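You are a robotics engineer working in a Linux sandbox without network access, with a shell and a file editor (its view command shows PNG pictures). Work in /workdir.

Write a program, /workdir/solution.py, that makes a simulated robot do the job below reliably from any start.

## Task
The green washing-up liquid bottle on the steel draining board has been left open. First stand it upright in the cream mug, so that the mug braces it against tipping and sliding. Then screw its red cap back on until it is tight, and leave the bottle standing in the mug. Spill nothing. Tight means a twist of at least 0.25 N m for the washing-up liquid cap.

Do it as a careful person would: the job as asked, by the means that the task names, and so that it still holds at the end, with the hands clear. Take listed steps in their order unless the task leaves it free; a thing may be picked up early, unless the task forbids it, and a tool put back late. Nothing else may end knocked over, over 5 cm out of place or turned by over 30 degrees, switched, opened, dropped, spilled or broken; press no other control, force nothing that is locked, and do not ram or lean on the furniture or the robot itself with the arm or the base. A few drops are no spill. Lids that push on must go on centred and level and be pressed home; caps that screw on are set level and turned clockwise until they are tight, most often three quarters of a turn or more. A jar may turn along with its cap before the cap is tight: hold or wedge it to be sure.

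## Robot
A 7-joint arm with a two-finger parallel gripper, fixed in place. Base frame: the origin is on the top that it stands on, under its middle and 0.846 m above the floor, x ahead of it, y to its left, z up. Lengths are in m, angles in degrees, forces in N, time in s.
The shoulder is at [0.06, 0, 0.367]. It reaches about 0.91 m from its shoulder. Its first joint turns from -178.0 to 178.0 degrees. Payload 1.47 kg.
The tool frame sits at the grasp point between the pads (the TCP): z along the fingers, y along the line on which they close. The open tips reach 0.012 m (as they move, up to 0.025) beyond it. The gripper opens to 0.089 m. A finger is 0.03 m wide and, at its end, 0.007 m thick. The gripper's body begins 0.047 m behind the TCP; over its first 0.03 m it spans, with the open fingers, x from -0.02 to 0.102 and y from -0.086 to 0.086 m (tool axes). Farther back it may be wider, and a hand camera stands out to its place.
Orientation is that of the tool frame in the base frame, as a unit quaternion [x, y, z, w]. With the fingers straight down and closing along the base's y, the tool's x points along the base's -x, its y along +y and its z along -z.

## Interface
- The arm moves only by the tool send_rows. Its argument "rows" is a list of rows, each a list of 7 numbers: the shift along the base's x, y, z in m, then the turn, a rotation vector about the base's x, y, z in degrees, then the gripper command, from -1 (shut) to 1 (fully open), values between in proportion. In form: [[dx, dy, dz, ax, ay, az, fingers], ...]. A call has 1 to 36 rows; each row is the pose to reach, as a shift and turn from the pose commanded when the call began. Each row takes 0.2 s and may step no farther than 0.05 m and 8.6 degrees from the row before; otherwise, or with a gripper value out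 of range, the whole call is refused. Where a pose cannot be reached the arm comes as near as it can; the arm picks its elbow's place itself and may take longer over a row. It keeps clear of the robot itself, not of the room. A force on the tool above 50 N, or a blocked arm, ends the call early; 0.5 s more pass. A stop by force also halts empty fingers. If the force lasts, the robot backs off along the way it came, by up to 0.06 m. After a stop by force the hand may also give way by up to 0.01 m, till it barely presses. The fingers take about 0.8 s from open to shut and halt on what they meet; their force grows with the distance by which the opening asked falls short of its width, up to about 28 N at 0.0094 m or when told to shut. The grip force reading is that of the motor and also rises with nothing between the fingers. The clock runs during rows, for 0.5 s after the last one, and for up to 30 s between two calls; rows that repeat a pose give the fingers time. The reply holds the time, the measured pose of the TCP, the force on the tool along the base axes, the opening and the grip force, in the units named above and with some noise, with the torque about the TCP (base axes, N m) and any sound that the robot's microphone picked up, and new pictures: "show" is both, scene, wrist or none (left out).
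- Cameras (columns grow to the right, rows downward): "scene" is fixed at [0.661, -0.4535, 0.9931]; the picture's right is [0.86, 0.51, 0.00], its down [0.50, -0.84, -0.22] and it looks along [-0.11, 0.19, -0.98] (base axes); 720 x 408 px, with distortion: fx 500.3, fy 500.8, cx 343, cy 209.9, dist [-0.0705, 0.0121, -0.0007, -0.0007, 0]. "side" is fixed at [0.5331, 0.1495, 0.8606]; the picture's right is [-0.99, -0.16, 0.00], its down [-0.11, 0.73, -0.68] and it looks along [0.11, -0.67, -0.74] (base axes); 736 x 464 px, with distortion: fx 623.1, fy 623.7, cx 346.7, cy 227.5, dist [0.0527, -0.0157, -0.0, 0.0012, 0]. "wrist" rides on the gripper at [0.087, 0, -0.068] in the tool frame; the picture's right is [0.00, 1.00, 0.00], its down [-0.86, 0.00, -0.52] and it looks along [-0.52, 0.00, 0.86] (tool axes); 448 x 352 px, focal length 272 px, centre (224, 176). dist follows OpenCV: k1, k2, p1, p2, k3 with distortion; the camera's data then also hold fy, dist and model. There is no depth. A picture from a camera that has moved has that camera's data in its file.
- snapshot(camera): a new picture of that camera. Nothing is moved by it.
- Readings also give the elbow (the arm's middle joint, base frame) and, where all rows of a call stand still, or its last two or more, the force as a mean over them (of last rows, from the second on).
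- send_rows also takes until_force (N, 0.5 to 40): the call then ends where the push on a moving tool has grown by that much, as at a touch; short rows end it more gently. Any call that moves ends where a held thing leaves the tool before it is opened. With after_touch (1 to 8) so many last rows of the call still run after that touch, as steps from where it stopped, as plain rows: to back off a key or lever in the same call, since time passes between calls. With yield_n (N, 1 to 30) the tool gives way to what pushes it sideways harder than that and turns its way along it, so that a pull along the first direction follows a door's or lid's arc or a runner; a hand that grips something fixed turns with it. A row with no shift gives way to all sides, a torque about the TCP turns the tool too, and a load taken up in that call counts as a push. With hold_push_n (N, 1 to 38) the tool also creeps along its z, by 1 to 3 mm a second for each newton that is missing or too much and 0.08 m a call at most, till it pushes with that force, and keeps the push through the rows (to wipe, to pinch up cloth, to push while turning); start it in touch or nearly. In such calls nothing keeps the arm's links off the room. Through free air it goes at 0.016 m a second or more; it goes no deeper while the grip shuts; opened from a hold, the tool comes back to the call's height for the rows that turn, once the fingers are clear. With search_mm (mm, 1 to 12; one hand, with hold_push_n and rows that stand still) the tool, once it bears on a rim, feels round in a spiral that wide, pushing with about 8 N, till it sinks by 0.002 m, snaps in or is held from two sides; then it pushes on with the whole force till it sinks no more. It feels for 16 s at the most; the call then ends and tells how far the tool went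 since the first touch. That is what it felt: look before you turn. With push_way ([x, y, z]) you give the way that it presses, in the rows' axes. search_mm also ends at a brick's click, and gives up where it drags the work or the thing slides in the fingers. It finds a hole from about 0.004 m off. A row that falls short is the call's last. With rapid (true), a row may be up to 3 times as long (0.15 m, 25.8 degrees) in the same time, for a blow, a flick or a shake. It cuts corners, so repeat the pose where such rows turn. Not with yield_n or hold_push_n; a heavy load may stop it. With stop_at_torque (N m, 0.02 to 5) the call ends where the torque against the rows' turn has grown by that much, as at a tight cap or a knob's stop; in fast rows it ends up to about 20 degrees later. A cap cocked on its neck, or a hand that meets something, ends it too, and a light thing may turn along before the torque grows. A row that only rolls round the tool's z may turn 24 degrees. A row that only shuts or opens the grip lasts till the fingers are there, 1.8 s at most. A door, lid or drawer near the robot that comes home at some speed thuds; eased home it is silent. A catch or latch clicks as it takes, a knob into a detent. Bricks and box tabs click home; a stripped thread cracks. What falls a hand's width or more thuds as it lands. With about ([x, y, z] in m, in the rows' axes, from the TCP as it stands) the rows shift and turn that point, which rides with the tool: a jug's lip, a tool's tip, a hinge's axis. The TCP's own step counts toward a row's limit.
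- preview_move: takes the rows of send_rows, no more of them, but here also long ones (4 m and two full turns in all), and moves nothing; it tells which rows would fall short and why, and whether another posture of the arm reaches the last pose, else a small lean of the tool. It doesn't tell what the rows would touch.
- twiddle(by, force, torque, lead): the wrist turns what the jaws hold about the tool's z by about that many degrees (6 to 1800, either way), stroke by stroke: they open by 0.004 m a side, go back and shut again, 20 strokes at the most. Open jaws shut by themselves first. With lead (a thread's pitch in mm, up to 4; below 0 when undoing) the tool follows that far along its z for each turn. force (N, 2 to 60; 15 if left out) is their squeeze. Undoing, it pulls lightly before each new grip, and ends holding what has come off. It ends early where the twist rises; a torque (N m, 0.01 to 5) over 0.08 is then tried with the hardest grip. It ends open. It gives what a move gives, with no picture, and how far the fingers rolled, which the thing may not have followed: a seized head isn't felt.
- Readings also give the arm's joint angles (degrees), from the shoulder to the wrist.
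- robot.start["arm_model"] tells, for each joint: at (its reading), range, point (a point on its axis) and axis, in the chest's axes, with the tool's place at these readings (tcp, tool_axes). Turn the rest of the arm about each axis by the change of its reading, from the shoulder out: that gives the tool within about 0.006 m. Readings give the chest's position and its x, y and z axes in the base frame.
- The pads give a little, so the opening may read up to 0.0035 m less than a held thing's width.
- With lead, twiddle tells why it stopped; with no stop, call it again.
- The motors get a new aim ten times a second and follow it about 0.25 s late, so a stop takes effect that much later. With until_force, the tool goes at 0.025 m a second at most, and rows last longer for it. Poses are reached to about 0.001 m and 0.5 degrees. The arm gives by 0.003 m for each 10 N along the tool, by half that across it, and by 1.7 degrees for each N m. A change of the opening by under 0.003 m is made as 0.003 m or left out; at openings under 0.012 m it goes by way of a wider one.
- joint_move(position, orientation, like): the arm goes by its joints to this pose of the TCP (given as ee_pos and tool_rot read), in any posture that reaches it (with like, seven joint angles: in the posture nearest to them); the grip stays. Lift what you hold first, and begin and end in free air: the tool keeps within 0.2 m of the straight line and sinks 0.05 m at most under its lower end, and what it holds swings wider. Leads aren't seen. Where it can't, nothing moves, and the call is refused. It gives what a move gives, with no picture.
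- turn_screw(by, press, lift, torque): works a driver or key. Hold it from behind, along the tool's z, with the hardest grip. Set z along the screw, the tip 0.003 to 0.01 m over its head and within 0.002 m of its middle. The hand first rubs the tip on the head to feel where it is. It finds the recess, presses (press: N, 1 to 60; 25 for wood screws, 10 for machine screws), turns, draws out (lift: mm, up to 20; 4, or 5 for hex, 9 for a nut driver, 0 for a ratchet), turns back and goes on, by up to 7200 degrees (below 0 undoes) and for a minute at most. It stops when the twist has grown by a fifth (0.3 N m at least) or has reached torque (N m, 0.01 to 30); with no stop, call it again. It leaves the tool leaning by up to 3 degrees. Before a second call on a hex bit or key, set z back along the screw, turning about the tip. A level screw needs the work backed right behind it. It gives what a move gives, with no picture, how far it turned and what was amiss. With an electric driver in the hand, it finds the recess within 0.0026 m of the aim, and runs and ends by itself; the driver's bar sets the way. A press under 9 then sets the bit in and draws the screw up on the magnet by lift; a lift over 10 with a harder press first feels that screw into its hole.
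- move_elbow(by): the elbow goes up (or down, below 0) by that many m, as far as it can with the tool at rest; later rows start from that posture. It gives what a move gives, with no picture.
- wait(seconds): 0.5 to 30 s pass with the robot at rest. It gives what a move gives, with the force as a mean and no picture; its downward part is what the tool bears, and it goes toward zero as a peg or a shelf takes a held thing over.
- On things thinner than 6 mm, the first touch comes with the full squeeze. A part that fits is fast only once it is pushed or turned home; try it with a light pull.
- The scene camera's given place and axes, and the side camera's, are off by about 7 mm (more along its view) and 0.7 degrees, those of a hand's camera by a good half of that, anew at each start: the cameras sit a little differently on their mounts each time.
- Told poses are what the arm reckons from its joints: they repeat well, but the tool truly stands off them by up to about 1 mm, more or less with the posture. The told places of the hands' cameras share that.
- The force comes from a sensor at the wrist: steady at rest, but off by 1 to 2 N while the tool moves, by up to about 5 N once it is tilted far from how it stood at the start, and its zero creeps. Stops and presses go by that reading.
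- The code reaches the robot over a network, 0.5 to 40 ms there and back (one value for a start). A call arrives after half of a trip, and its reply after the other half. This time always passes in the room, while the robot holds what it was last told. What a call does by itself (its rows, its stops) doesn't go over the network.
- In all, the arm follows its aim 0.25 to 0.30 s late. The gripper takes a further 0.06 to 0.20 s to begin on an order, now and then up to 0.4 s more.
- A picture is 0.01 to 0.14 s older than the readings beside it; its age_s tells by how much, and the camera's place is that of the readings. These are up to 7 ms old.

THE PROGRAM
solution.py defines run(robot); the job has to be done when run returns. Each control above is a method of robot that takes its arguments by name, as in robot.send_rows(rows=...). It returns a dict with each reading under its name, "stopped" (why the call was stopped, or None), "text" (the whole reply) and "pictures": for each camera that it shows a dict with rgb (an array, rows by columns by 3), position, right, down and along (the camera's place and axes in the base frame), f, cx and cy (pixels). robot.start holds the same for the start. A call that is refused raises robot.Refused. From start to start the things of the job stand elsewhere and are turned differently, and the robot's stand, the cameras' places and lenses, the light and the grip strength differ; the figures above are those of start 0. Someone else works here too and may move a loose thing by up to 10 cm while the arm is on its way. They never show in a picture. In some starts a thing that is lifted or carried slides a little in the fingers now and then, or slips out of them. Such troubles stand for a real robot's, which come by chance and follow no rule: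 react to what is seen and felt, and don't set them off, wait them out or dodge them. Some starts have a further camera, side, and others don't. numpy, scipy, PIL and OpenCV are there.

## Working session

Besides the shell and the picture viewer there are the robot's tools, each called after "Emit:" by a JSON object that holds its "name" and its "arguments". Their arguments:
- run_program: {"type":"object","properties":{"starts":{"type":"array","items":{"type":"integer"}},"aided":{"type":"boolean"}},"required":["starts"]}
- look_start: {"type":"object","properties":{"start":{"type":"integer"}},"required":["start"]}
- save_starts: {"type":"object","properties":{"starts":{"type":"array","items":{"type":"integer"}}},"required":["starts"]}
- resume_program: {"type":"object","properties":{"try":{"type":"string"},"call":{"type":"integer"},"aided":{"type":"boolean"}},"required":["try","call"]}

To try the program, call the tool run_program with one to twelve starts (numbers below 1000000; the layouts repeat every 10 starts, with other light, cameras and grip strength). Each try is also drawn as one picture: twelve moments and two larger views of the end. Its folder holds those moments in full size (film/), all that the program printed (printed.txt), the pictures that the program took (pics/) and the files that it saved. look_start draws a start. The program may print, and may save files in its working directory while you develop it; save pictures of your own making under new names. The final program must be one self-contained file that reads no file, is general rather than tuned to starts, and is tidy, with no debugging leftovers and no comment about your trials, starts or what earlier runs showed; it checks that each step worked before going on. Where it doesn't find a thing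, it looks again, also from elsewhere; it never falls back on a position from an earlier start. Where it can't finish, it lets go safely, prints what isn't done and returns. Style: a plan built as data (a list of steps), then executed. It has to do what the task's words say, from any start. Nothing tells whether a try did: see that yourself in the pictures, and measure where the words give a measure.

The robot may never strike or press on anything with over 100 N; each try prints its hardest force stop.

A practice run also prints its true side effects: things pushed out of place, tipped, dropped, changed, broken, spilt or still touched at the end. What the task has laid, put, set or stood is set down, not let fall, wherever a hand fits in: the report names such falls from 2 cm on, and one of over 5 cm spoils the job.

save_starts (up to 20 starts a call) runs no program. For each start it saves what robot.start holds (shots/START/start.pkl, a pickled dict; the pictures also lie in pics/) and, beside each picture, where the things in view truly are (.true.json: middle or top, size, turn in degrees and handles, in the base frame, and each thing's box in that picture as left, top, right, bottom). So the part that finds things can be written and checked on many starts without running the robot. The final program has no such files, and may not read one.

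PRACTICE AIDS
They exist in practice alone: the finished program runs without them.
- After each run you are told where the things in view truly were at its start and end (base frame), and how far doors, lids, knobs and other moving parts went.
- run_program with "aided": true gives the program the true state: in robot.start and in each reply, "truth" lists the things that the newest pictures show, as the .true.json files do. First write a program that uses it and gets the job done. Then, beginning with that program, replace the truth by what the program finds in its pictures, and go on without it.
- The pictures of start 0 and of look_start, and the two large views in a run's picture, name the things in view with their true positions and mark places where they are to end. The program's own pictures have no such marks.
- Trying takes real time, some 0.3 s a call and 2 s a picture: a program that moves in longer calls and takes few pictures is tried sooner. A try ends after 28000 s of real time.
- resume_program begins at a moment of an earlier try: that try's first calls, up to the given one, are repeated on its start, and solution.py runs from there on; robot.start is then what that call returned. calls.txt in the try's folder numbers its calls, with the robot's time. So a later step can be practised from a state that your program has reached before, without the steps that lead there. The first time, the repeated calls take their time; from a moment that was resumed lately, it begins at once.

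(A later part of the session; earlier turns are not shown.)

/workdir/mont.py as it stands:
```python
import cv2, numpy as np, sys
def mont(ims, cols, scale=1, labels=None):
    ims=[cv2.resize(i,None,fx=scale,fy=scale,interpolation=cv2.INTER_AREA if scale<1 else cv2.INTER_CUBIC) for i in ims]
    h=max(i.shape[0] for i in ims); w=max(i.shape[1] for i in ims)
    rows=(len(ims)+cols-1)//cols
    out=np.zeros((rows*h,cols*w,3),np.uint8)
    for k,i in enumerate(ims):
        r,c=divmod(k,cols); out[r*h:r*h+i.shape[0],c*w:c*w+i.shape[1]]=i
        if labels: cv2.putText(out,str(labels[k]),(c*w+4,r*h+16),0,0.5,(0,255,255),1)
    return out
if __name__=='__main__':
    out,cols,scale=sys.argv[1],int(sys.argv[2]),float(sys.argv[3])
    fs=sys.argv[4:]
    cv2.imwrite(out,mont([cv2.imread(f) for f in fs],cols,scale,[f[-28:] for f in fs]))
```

View /workdir/v/scene.png

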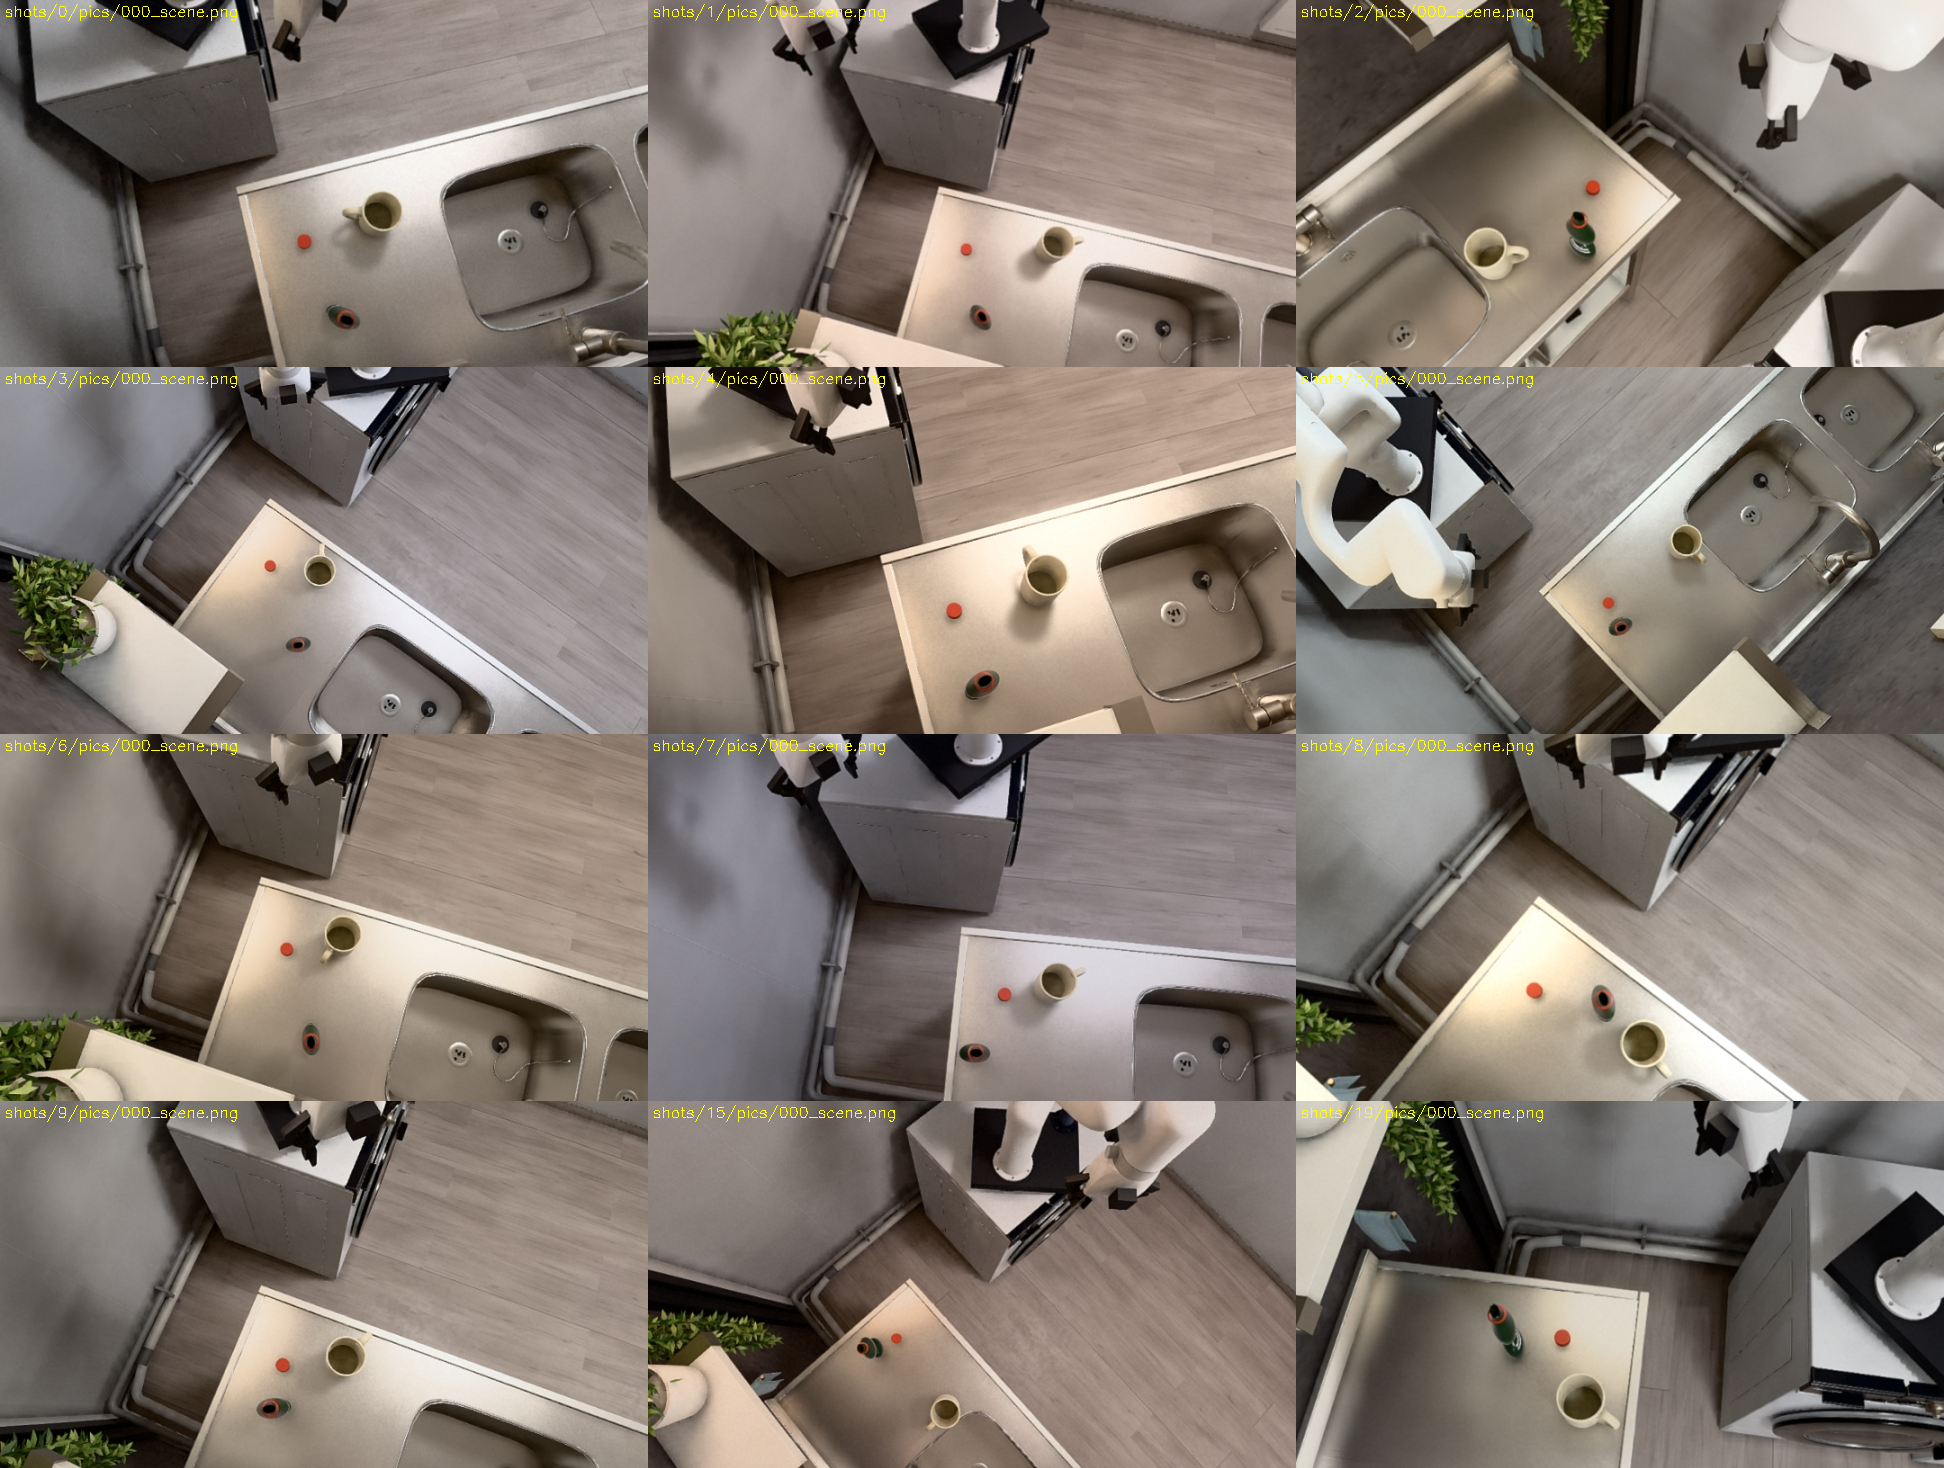

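View /workdir/v/side.png

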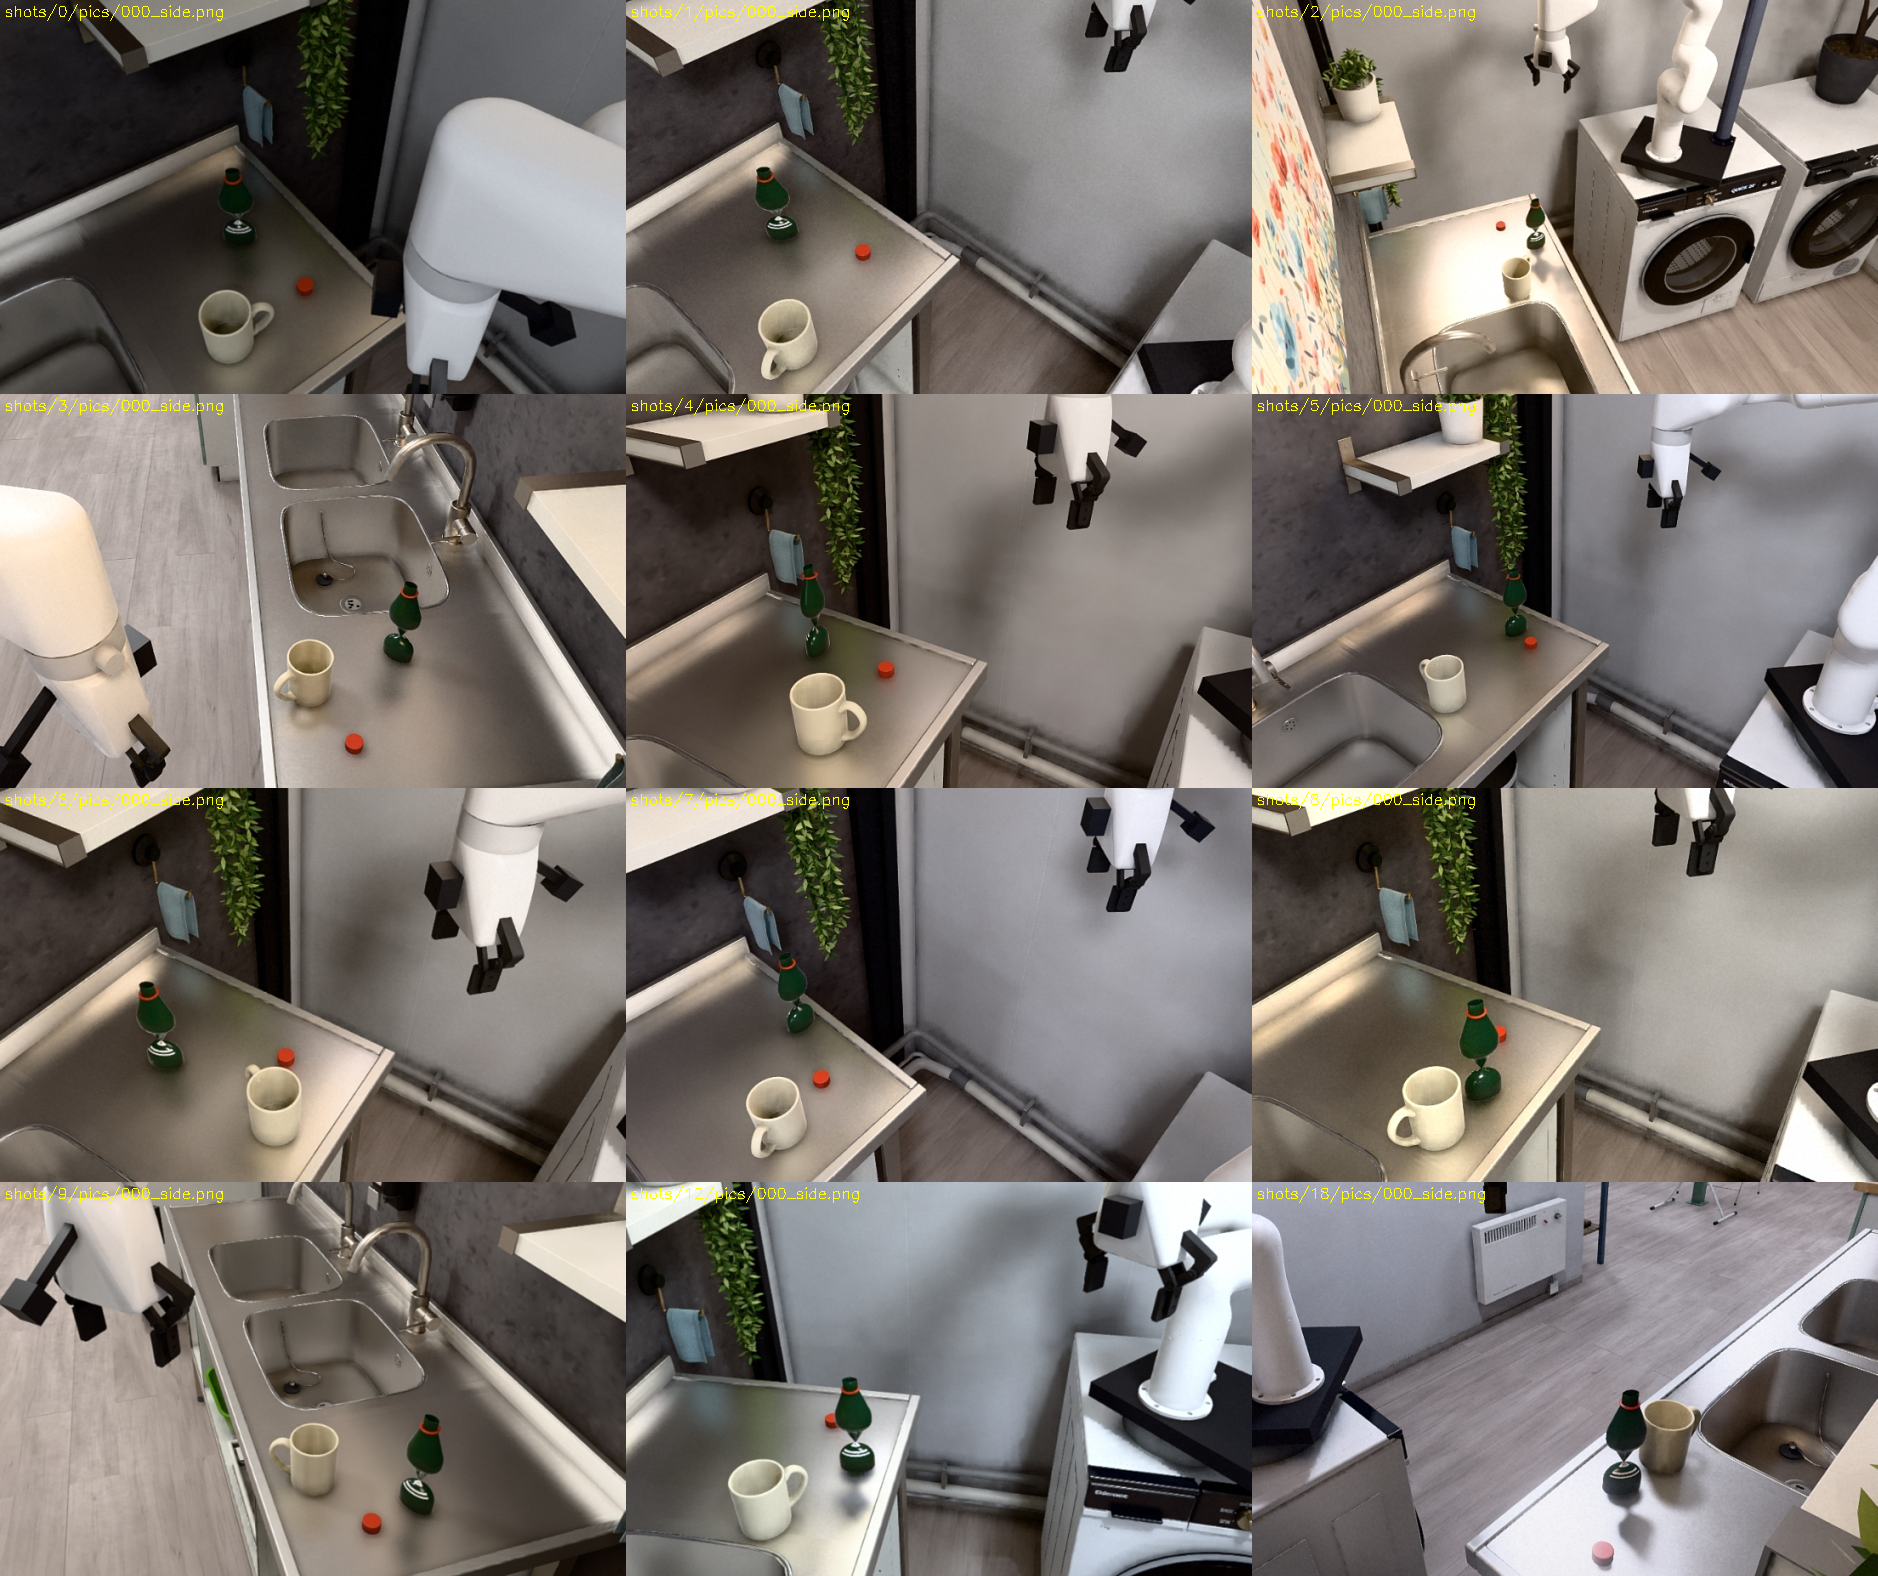

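View /workdir/v/wrist.png

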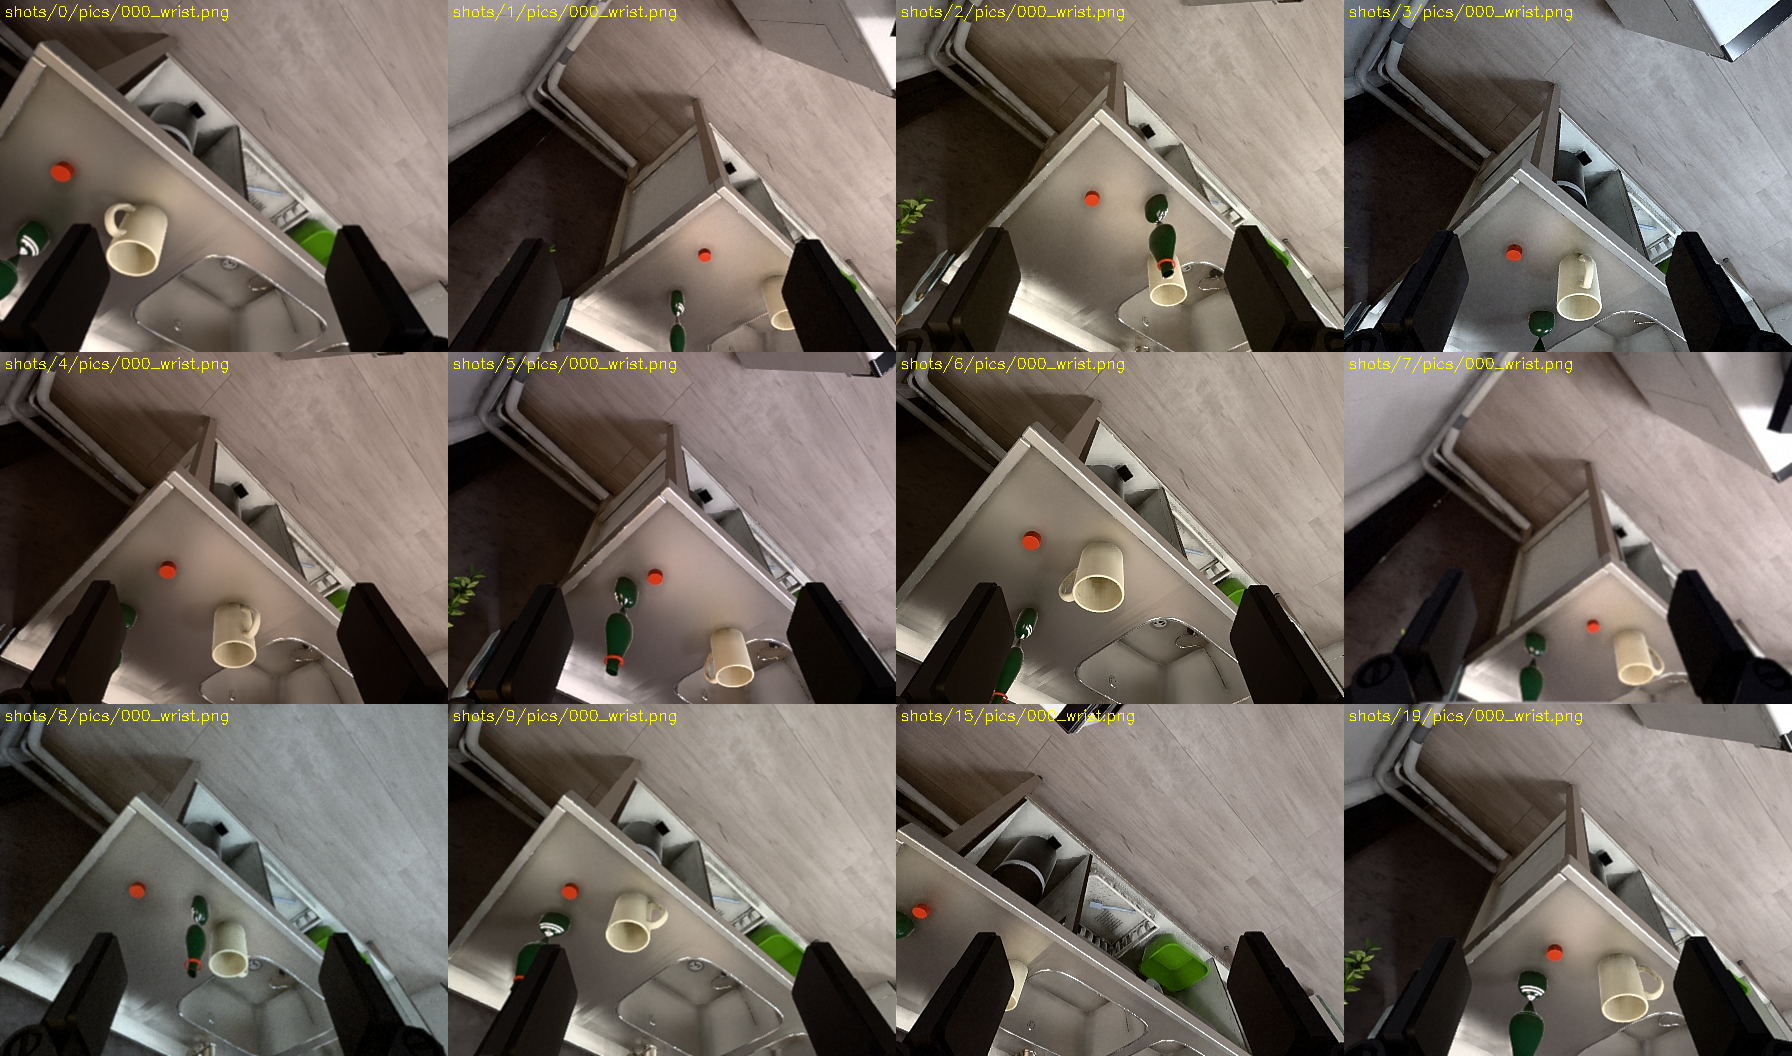

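```bash
cd /workdir; python3 -c "
import json,cv2
from mont import mont
ims=[]
for s in [3,4,6,8,9,12,18,16,17,19]:
    im=cv2.imread(f'shots/{s}/pics/000_side.png')
    for o in json.load(open(f'shots/{s}/pics/000_side.true.json'))['things']:
        if 'bottle' in o['name']:
            l,t,r,b=o['box']; cx,cy=(l+r)//2,(t+b)//2
            ims.append(im[max(cy-80,0):cy+80,cx-40:cx+40])
cv2.imwrite('v/a.png',mont(ims,5,4.5))
"
```

```text
(no output)
```

View /workdir/v/a.png

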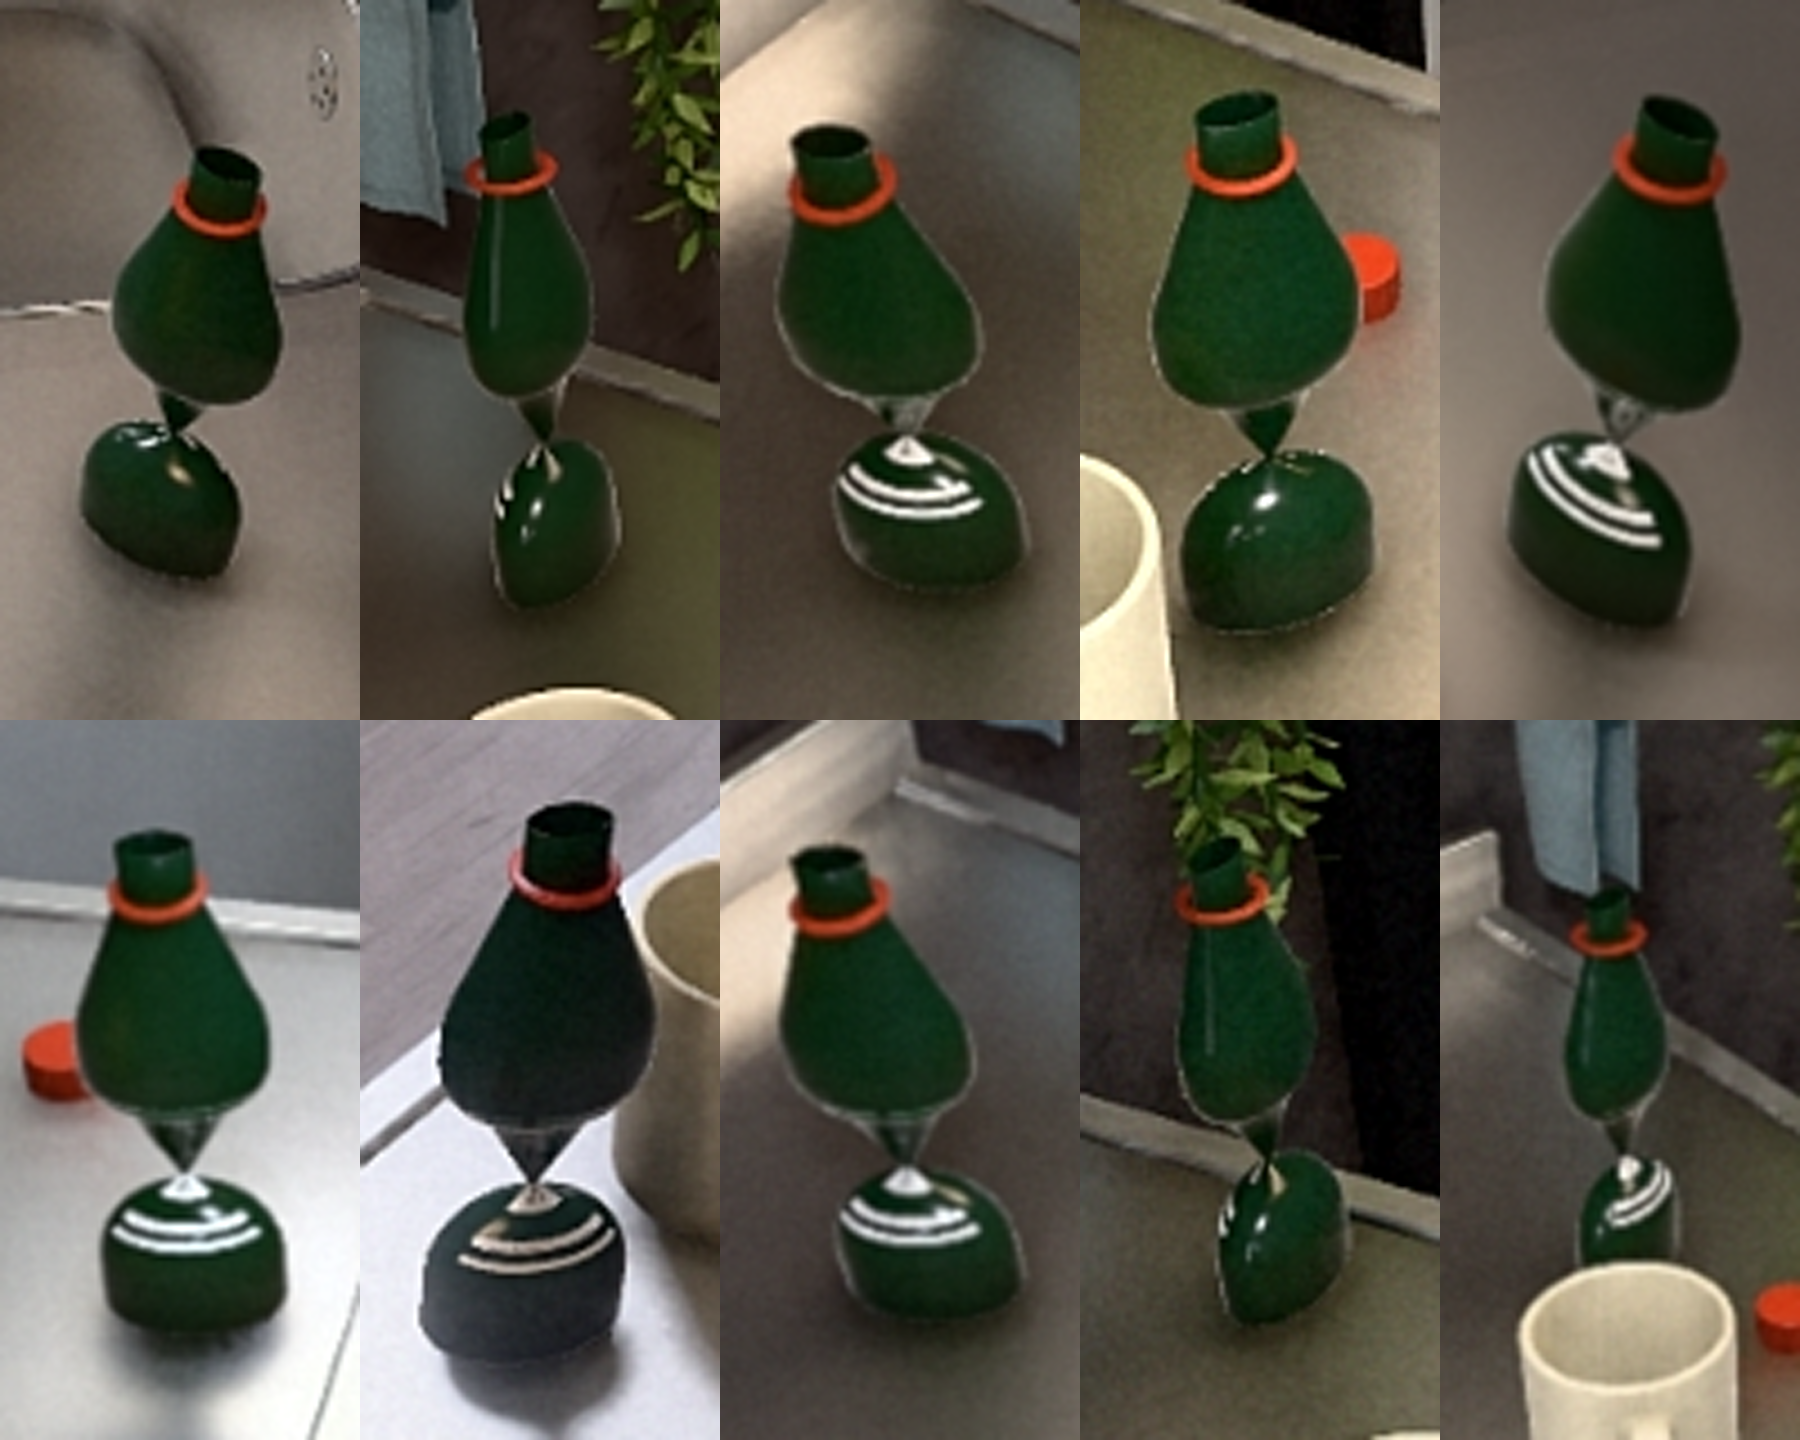

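```bash
cd /workdir; cat > kin.py <<'E'
import numpy as np, pickle
from scipy.spatial.transform import Rotation as Rot
from scipy.optimize import least_squares
d=pickle.load(open('/workdir/shots/0/start.pkl','rb')); M=d['arm_model']; CH=np.array(d['chest position'])
def fk(q):
    R=np.eye(3); t=np.zeros(3); pts=[]
    for i in range(7):
        a=np.array(M['axis'][i]);a/=np.linalg.norm(a); p=np.array(M['point'][i])
        pts.append(R@p+t+CH)
        Ri=Rot.from_rotvec(a*np.radians(q[i]-M['at'][i])).as_matrix()
        t=t+R@(p-Ri@p); R=R@Ri
    return R@np.array(M['tcp'])+t+CH, R@np.array(M['tool_axes']).T, pts
def ik(p,R,q0):
    lo,hi=np.array(M['range']).T
    def res(q):
        a,b,_=fk(q); return np.r_[(a-p)*1000,np.degrees(Rot.from_matrix(b@R.T).as_rotvec())*3,(q-q0)*0.002]
    s=least_squares(res,np.clip(q0,lo+1,hi-1),bounds=(lo,hi),max_nfev=60)
    return s.x,np.linalg.norm(s.fun[:6])
def tool(az,tilt):
    return (Rot.from_euler('z',az,degrees=True)*Rot.from_euler('y',-tilt,degrees=True)).as_matrix()@np.diag([1.,-1,-1])
if __name__=='__main__':
    for r in [0.62,0.68,0.72,0.76,0.79,0.82,0.85,0.88]:
        for tilt in [0,20,30,45,60]:
            out=[]
            for daz in [0,30,45,60,90]:
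                q,e=ik(np.array([0.06+r,0,0.235]),tool(daz,tilt),np.array([0,30,0,100,0,30,0.]))
                out.append('  x ' if e>1 else '%4d'%q[3])
                if daz==0: q0=q
            print(r,tilt,out,np.round(q0))
E
python3 kin.py
cat > cam.py <<'E'
import numpy as np, cv2, pickle
def ray(p,uv):
    K=np.array([[p['f'],0,p['cx']],[0,p.get('fy',p['f']),p['cy']],[0,0,1.]])
    x=cv2.undistortPoints(np.array(uv,float).reshape(-1,1,2),K,np.array(p.get('dist',np.zeros(5)),float)).reshape(-1,2)
    return x[:,:1]*np.array(p['right'])+x[:,1:]*np.array(p['down'])+np.array(p['along'])
def tri(obs):
    A=np.zeros((3,3));b=np.zeros(3)
    for p,uv in obs:
        r=ray(p,uv)[0];r/=np.linalg.norm(r);P=np.eye(3)-np.outer(r,r);A+=P;b+=P@np.array(p['position'])
    return np.linalg.solve(A,b)
def onz(p,uv,z):
    r=ray(p,uv);o=np.array(p['position']);return o+r*((z-o[2])/r[:,2:])
def S(s): return pickle.load(open(f'/workdir/shots/{s}/start.pkl','rb'))['pictures']
E
python3 -c "
from cam import *
P=S(3)
print('shelf corner',tri([(P['scene'],(244/0.9,(680-367)/0.9)),(P['side'],(517/0.85,(480-394)/0.85))]))
print('board corner',onz(P['scene'],(270/0.9,(500-367)/0.9),0.055))
P=S(0); print('back corner', onz(P['side'],(282,168),0.055))
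"
```

```text
0.62 0 ['  85', '  85', '  85', '  85', '  85'] [-0. 34. -0. 85. -0. 61. -0.]
0.62 20 [' 110', ' 107', ' 103', '  98', '  83'] [ -0.  23.   0. 110.   0.  27.  -0.]
0.62 30 [' 119', ' 114', ' 109', ' 102', '  82'] [ -0.  20.   0. 120.   0.  10.  -0.]
0.62 45 [' 129', ' 124', ' 116', ' 107', '  79'] [ -0.  22.   0. 129.  -0. -16.   0.]
0.62 60 [' 132', ' 115', ' 121', ' 109', '  74'] [ -0.  30.   0. 133.  -0. -42.   0.]
0.68 0 ['  60', '  60', '  60', '  60', '  60'] [-0. 49.  0. 60. -0. 71. -0.]
0.68 20 ['  93', '  90', '  85', '  78', '  58'] [-0. 33.  0. 94.  0. 33. -0.]
0.68 30 [' 104', '  99', '  93', '  84', '  56'] [ -0.  30.   0. 104.   0.  16.  -0.]
0.68 45 [' 115', ' 105', ' 100', '  90', '  50'] [ -0.  30.   0. 115.  -0. -10.  -0.]
0.68 60 [' 119', ' 113', ' 100', '  92', '  41'] [ -0.  36.   0. 119.  -0. -36.   0.]
0.72 0 ['  x ', '  x ', '  x ', '  x ', '  x '] [-0. 70.  0. 23. -0. 86. -0.]
0.72 20 ['  80', '  76', '  70', '  61', '  x '] [-0. 41.  0. 81.  0. 38. -0.]
0.72 30 ['  92', '  87', '  80', '  69', '  x '] [-0. 37.  0. 93.  0. 20. -0.]
0.72 45 [' 104', '  96', '  89', '  76', '  x '] [ -0.  36.   0. 105.  -0.  -6.  -0.]
0.72 60 [' 109', ' 104', '  92', '  79', '  x '] [ -0.  41.   0. 109.  -0. -31.   0.]
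0.76 0 ['  x ', '  x ', '  x ', '  x ', '  x '] [-0. 71.  0. 23. -0. 79. -0.]
0.76 20 ['  63', '  57', '  47', '  x ', '  x '] [-0. 51.  0. 64.  0. 46. -0.]
0.76 30 ['  79', '  72', '  63', '  46', '  x '] [-0. 45.  0. 79.  0. 26. -0.]
0.76 45 ['  93', '  84', '  75', '  59', '  x '] [-0. 43.  0. 93. -0. -1. -0.]
0.76 60 ['  98', '  86', '  80', '  63', '  x '] [ -0.  47.   0.  99.  -0. -25.   0.]
0.79 0 ['  x ', '  x ', '  x ', '  x ', '  x '] [-0. 72.  0. 23. -0. 74.  0.]
0.79 20 ['  43', '  22', '  x ', '  x ', '  x '] [-0. 62.  0. 43. -0. 54. -0.]
0.79 30 ['  66', '  57', '  43', '  x ', '  x '] [-0. 52.  0. 67.  0. 31. -0.]
0.79 45 ['  83', '  75', '  62', '  34', '  x '] [-0. 48.  0. 83. -0.  4. -0.]
0.79 60 ['  89', '  79', '  70', '  46', '  x '] [ -0.  51.   0.  89.  -0. -21.  -0.]
0.82 0 ['  x ', '  x ', '  x ', '  x ', '  x '] [-0. 73.  0. 23. -0. 68.  0.]
0.82 20 ['  x ', '  x ', '  x ', '  x ', '  x '] [-0. 74.  0. 23. -0. 60. -0.]
0.82 30 ['  48', '  25', '  x ', '  x ', '  x '] [-0. 62.  0. 49.  0. 39. -0.]
0.82 45 ['  71', '  61', '  43', '  x ', '  x '] [-0. 55.  0. 71.  0.  9. -0.]
0.82 60 ['  79', '  69', '  56', '  x ', '  x '] [ -0.  57.   0.  79.  -0. -16.  -0.]
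0.85 0 ['  x ', '  x ', '  x ', '  x ', '  x '] [-0. 74.  0. 23. -0. 63.  0.]
0.85 20 ['  x ', '  x ', '  x ', '  x ', '  x '] [-0. 76.  0. 23. -0. 54. -0.]
0.85 30 ['  x ', '  x ', '  x ', '  x ', '  x '] [-0. 77.  0. 23. -0. 48. -0.]
0.85 45 ['  56', '  39', '  x ', '  x ', '  x '] [-0. 63.  0. 56.  0. 16. -0.]
0.85 60 ['  66', '  56', '  22', '  x ', '  x '] [ -0.  63.   0.  66.  -0. -10.  -0.]
0.88 0 ['  x ', '  x ', '  x ', '  x ', '  x '] [-0. 75. -0. 23.  0. 57. -0.]
0.88 20 ['  x ', '  x ', '  x ', '  x ', '  x '] [-0. 77.  0. 23. -0. 48.  0.]
0.88 30 ['  x ', '  x ', '  x ', '  x ', '  x '] [-0. 78. -0. 23.  0. 42. -0.]
0.88 45 ['  x ', '  x ', '  x ', '  x ', '  x '] [-0. 81.  0. 23. -0. 31. -0.]
0.88 60 ['  48', '  22', '  x ', '  x ', '  x '] [-0. 73.  0. 49. -0. -1. -0.]
shelf corner [ 0.85188607 -0.42034991  0.45476321]
board corner [[ 0.40670061 -0.34046307  0.055     ]]
back corner [[ 0.7958847  -0.71819528  0.055     ]]
```

```bash
cd /workdir; cat > devlib.py <<'E'
import numpy as np, pickle
from scipy.spatial.transform import Rotation as Rot
def tool(az,tilt):
    return Rot.from_euler('z',az,degrees=True)*Rot.from_euler('y',-tilt,degrees=True)*Rot.from_euler('x',180,degrees=True)
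def azim(p): return np.degrees(np.arctan2(p[1],p[0]-0.06))
def G(w): return float(np.clip(w/0.089*2-1,-1,1))
class Arm:
    def __init__(s,robot):
        s.r=robot; s.last=robot.start; s.g=G(s.last['width']) if s.last['grip_force']<5 else -1; s.sync(); s.truth={}; s.note(s.last)
    def note(s,o):
        t=o.get('truth')
        if t:
            for x in (t['things'] if isinstance(t,dict) else t): s.truth[x['name']]=x
    def sync(s):
        s.p=np.array(s.last['ee_pos'],float); s.R=Rot.from_quat(s.last['tool_rot'])
    def log(s,tag,o):
        s.last=o; s.note(o)
        print(tag,'t',o['t'],'p',o['ee_pos'],'F',o['ft_force'],'T',o['wrist_torque'],'w',o['width'],'gf',o['grip_force'],'q',o['joint angles'],'STOP',o['stopped'],{k:v for k,v in o.items() if k not in ('t','ee_pos','ft_force','wrist_torque','width','grip_force','joint angles','stopped','text','pictures','truth','tool_rot','elbow','chest position','chest axes')})
        return o
    def go(s,p=None,R=None,g=None,step=0.03,ang=7,hold=0,tag='go',**k):
        p=s.p if p is None else np.array(p,float); R=s.R if R is None else R
        if g is not None: s.g=g
        d=p-s.p; rv=(R*s.R.inv()).as_rotvec(degrees=True)
        n=int(max(1,np.ceil(np.linalg.norm(d)/step),np.ceil(np.linalg.norm(rv)/ang))); n=min(n,36-hold)
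        rows=[[*(d*i/n),*(rv*i/n),s.g] for i in range(1,n+1)]; rows+=[rows[-1]]*hold
        o=s.log(tag,s.r.send_rows(rows=[[float(x) for x in r] for r in rows],**k))
        s.p,s.R=p,R
        if o['stopped'] or 'hold_push_n' in k or 'yield_n' in k: s.sync()
        return o
    def jm(s,p,R,like):
        o=s.log('jm',s.r.joint_move(position=[float(x) for x in p],orientation=[float(x) for x in R.as_quat()],like=[float(x) for x in like])); s.p=np.array(p,float); s.R=R
    def snap(s,c):
        o=s.r.snapshot(camera=c); s.note(o); return o
    def tr(s):
        for n,x in s.truth.items(): print('   TRUE',{k:v for k,v in x.items() if k not in('box','size','handles')})
E
cat > e1.py <<'E'
def run(robot):
    a=Arm(robot); print(robot.start.get('truth')); print([x for x in dir(robot) if not x.startswith('_')])
    B=np.array(a.truth['washing-up liquid bottle']['centre']); M=np.array(a.truth['china mug']['top']); C=np.array(a.truth['washing-up liquid cap']['centre'])
    az=azim(B)
    a.jm([0.48,-0.2,0.36],tool(-25,20),[-25,0,0,120,0,40,0])
    a.snap('wrist')
    u=np.array([np.cos(np.radians(az)),np.sin(np.radians(az)),0])
    N=np.array([B[0],B[1],0.227])
    a.go(N-0.1*u+[0,0,0.06],tool(az,50),show='wrist')
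    a.go(N-0.05*u+[0,0,0.03],tool(az,50),show='wrist')
    a.go(N+[0,0,0.03],tool(az,45),show='wrist')
    a.go(N+[0,0,0.012],tool(az,45),show='both')
    a.go(g=G(0.04),hold=3); a.snap('side')
    a.go(g=-1,hold=3,show='both',tag='close hi'); a.snap('side'); a.tr()
    a.go(g=G(0.06),hold=3)
    a.go(N+[0,0,-0.005],step=0.01)
    a.go(g=-1,hold=3,show='both',tag='close ring'); a.snap('side'); a.tr()
    a.log('wait',robot.wait(seconds=1))
    a.go(a.p+[0,0,0.02],step=0.01,hold=3,show='both'); a.tr()
    a.log('wait',robot.wait(seconds=1))
    a.go(a.p-0.05*u+[0,0,0.095],step=0.02,hold=1,show='both'); a.tr()
    a.go([M[0],M[1],a.p[2]],tool(azim(M),45),step=0.02,hold=1,show='both'); a.snap('side'); a.tr()
    a.go(a.p+[0,0,-0.125],step=0.01,until_force=4,show='both'); print(a.last['text']); a.snap('side'); a.tr()
    a.go(g=G(0.06),hold=3,show='both'); a.tr()
    a.go(a.p+[0,0,0.04],show='both'); a.snap('side'); a.tr()
    a.go([C[0],C[1],0.3],tool(azim(C),0),show='wrist')
    a.go([C[0],C[1],0.12],show='wrist')
    a.go([C[0],C[1],0.085],g=G(0.04),show='wrist');a.snap('side')
    a.go([C[0],C[1],0.055],step=0.002,until_force=3,show='wrist');a.snap('side')
    a.go(a.p+[0,0,0.004])
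    a.go(g=-1,hold=3,show='both');a.snap('side');a.tr()
    a.go(a.p+[0,0,0.05],show='both');a.snap('side');a.tr()
    a.go([C[0],C[1],0.29],show='both');a.snap('side');a.tr()
E
cat devlib.py e1.py > solution.py
```

```text
(no output)
```

Emit:
{"name": "run_program", "arguments": {"starts": [0], "aided": true}}

```text
start 0: the program ran to its end; ended at 46 s after 38 calls; force stops 0; side effects: dish soap/cap is still touched; picture: runs/002_start0/film.png
truly, at the start (base frame, m): washing-up liquid bottle middle [0.733, -0.46, 0.143], turned -173.0 degrees; china mug top [0.7, -0.247, 0.059], turned -152.0 degrees; mug middle [0.684, -0.256, 0.099], turned -152.0 degrees; washing-up liquid cap middle [0.594, -0.368, 0.06], turned 135.0 degrees
truly, at the end (base frame, m): washing-up liquid bottle middle [0.698, -0.25, 0.15], turned 167.0 degrees; washing-up liquid cap middle [0.594, -0.368, 0.269], turned 135.0 degrees; mug middle [0.685, -0.256, 0.099], turned -151.0 degrees; narrow sink cloth middle [0.746, -0.718, 0.14], its own corners [[0.778, -0.741, 0.082], [0.734, -0.691, 0.08], [0.714, -0.698, 0.086], [0.761, -0.743, 0.08]], 13% lying open; artificial trailing plant middle [0.682, -0.732, 0.314], turned 135.0 degrees
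 -0.741, 0.082], [0.734, -0.691, 0.08], [0.714, -0.698, 0.086], [0.761, -0.743, 0.08]], 'lies_open': 0.13}
   TRUE {'name': 'artificial trailing plant', 'centre': [0.682, -0.732, 0.314], 'yaw': 135.0, 'tilt': 0, 'foot_top_z': [0.021, 0.607]}
go t 43.8 p [0.5933, -0.3677, 0.1306] F [0.0, -0.1, -0.2] T [0.0, 0.01, -0.01] w 0.0296 gf 27.1 q [-29.7, 48.4, -6.7, 79.1, 6.2, 53.1, -3.6] STOP None {"joints allow a turn about the tool's z of": [200.0, -190.0]}
   TRUE {'name': 'washing-up liquid bottle', 'centre': [0.698, -0.25, 0.15], 'yaw': 167.0, 'tilt': 0, 'foot_top_z': [0.059, 0.242]}
   TRUE {'name': 'china mug', 'top': [0.701, -0.248, 0.059], 'yaw': -151.0}
   TRUE {'name': 'mug', 'centre': [0.685, -0.256, 0.099], 'yaw': -151.0, 'tilt': 0, 'foot_top_z': [0.052, 0.147]}
   TRUE {'name': 'washing-up liquid cap', 'centre': [0.594, -0.368, 0.11], 'yaw': 135.0, 'tilt': 0, 'foot_top_z': [0.102, 0.118]}
   TRUE {'name': 'narrow sink cloth', 'centre': [0.746, -0.718, 0.14], 'corners': [[0.711, -0.698, 0.162], [0.761, -0.746, 0.188], [0.781, -0.737, 0.159], [0.729, -0.689, 0.188]], 'top_z': 0.203, 'own_corners': [[0.778, -0.741, 0.082], [0.734, -0.691, 0.08], [0.714, -0.698, 0.086], [0.761, -0.743, 0.08]], 'lies_open': 0.13}
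   TRUE {'name': 'artificial trailing plant', 'centre': [0.682, -0.732, 0.314], 'yaw': 135.0, 'tilt': 0, 'foot_top_z': [0.021, 0.607]}
go t 45.6 p [0.5934, -0.3678, 0.2894] F [-0.3, 0.1, -0.2] T [-0.01, -0.03, -0.01] w 0.0296 gf 28.2 q [-29.6, 38.6, -7.8, 68.9, 5.0, 73.1, -2.8] STOP None {"joints allow a turn about the tool's z of": [190.0, -190.0]}
   TRUE {'name': 'washing-up liquid bottle', 'centre': [0.698, -0.25, 0.15], 'yaw': 167.0, 'tilt': 0, 'foot_top_z': [0.059, 0.242]}
   TRUE {'name': 'china mug', 'top': [0.701, -0.248, 0.059], 'yaw': -151.0}
   TRUE {'name': 'mug', 'centre': [0.685, -0.256, 0.099], 'yaw': -151.0, 'tilt': 0, 'foot_top_z': [0.052, 0.147]}
   TRUE {'name': 'washing-up liquid cap', 'centre': [0.594, -0.368, 0.269], 'yaw': 135.0, 'tilt': 0, 'foot_top_z': [0.261, 0.277]}
   TRUE {'name': 'narrow sink cloth', 'centre': [0.746, -0.718, 0.14], 'corners': [[0.711, -0.698, 0.162], [0.761, -0.746, 0.188], [0.781, -0.737, 0.159], [0.729, -0.689, 0.188]], 'top_z': 0.203, 'own_corners': [[0.778, -0.741, 0.082], [0.734, -0.691, 0.08], [0.714, -0.698, 0.086], [0.761, -0.743, 0.08]], 'lies_open': 0.13}
   TRUE {'name': 'artificial trailing plant', 'centre': [0.682, -0.732, 0.314], 'yaw': 135.0, 'tilt': 0, 'foot_top_z': [0.021, 0.607]}
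```

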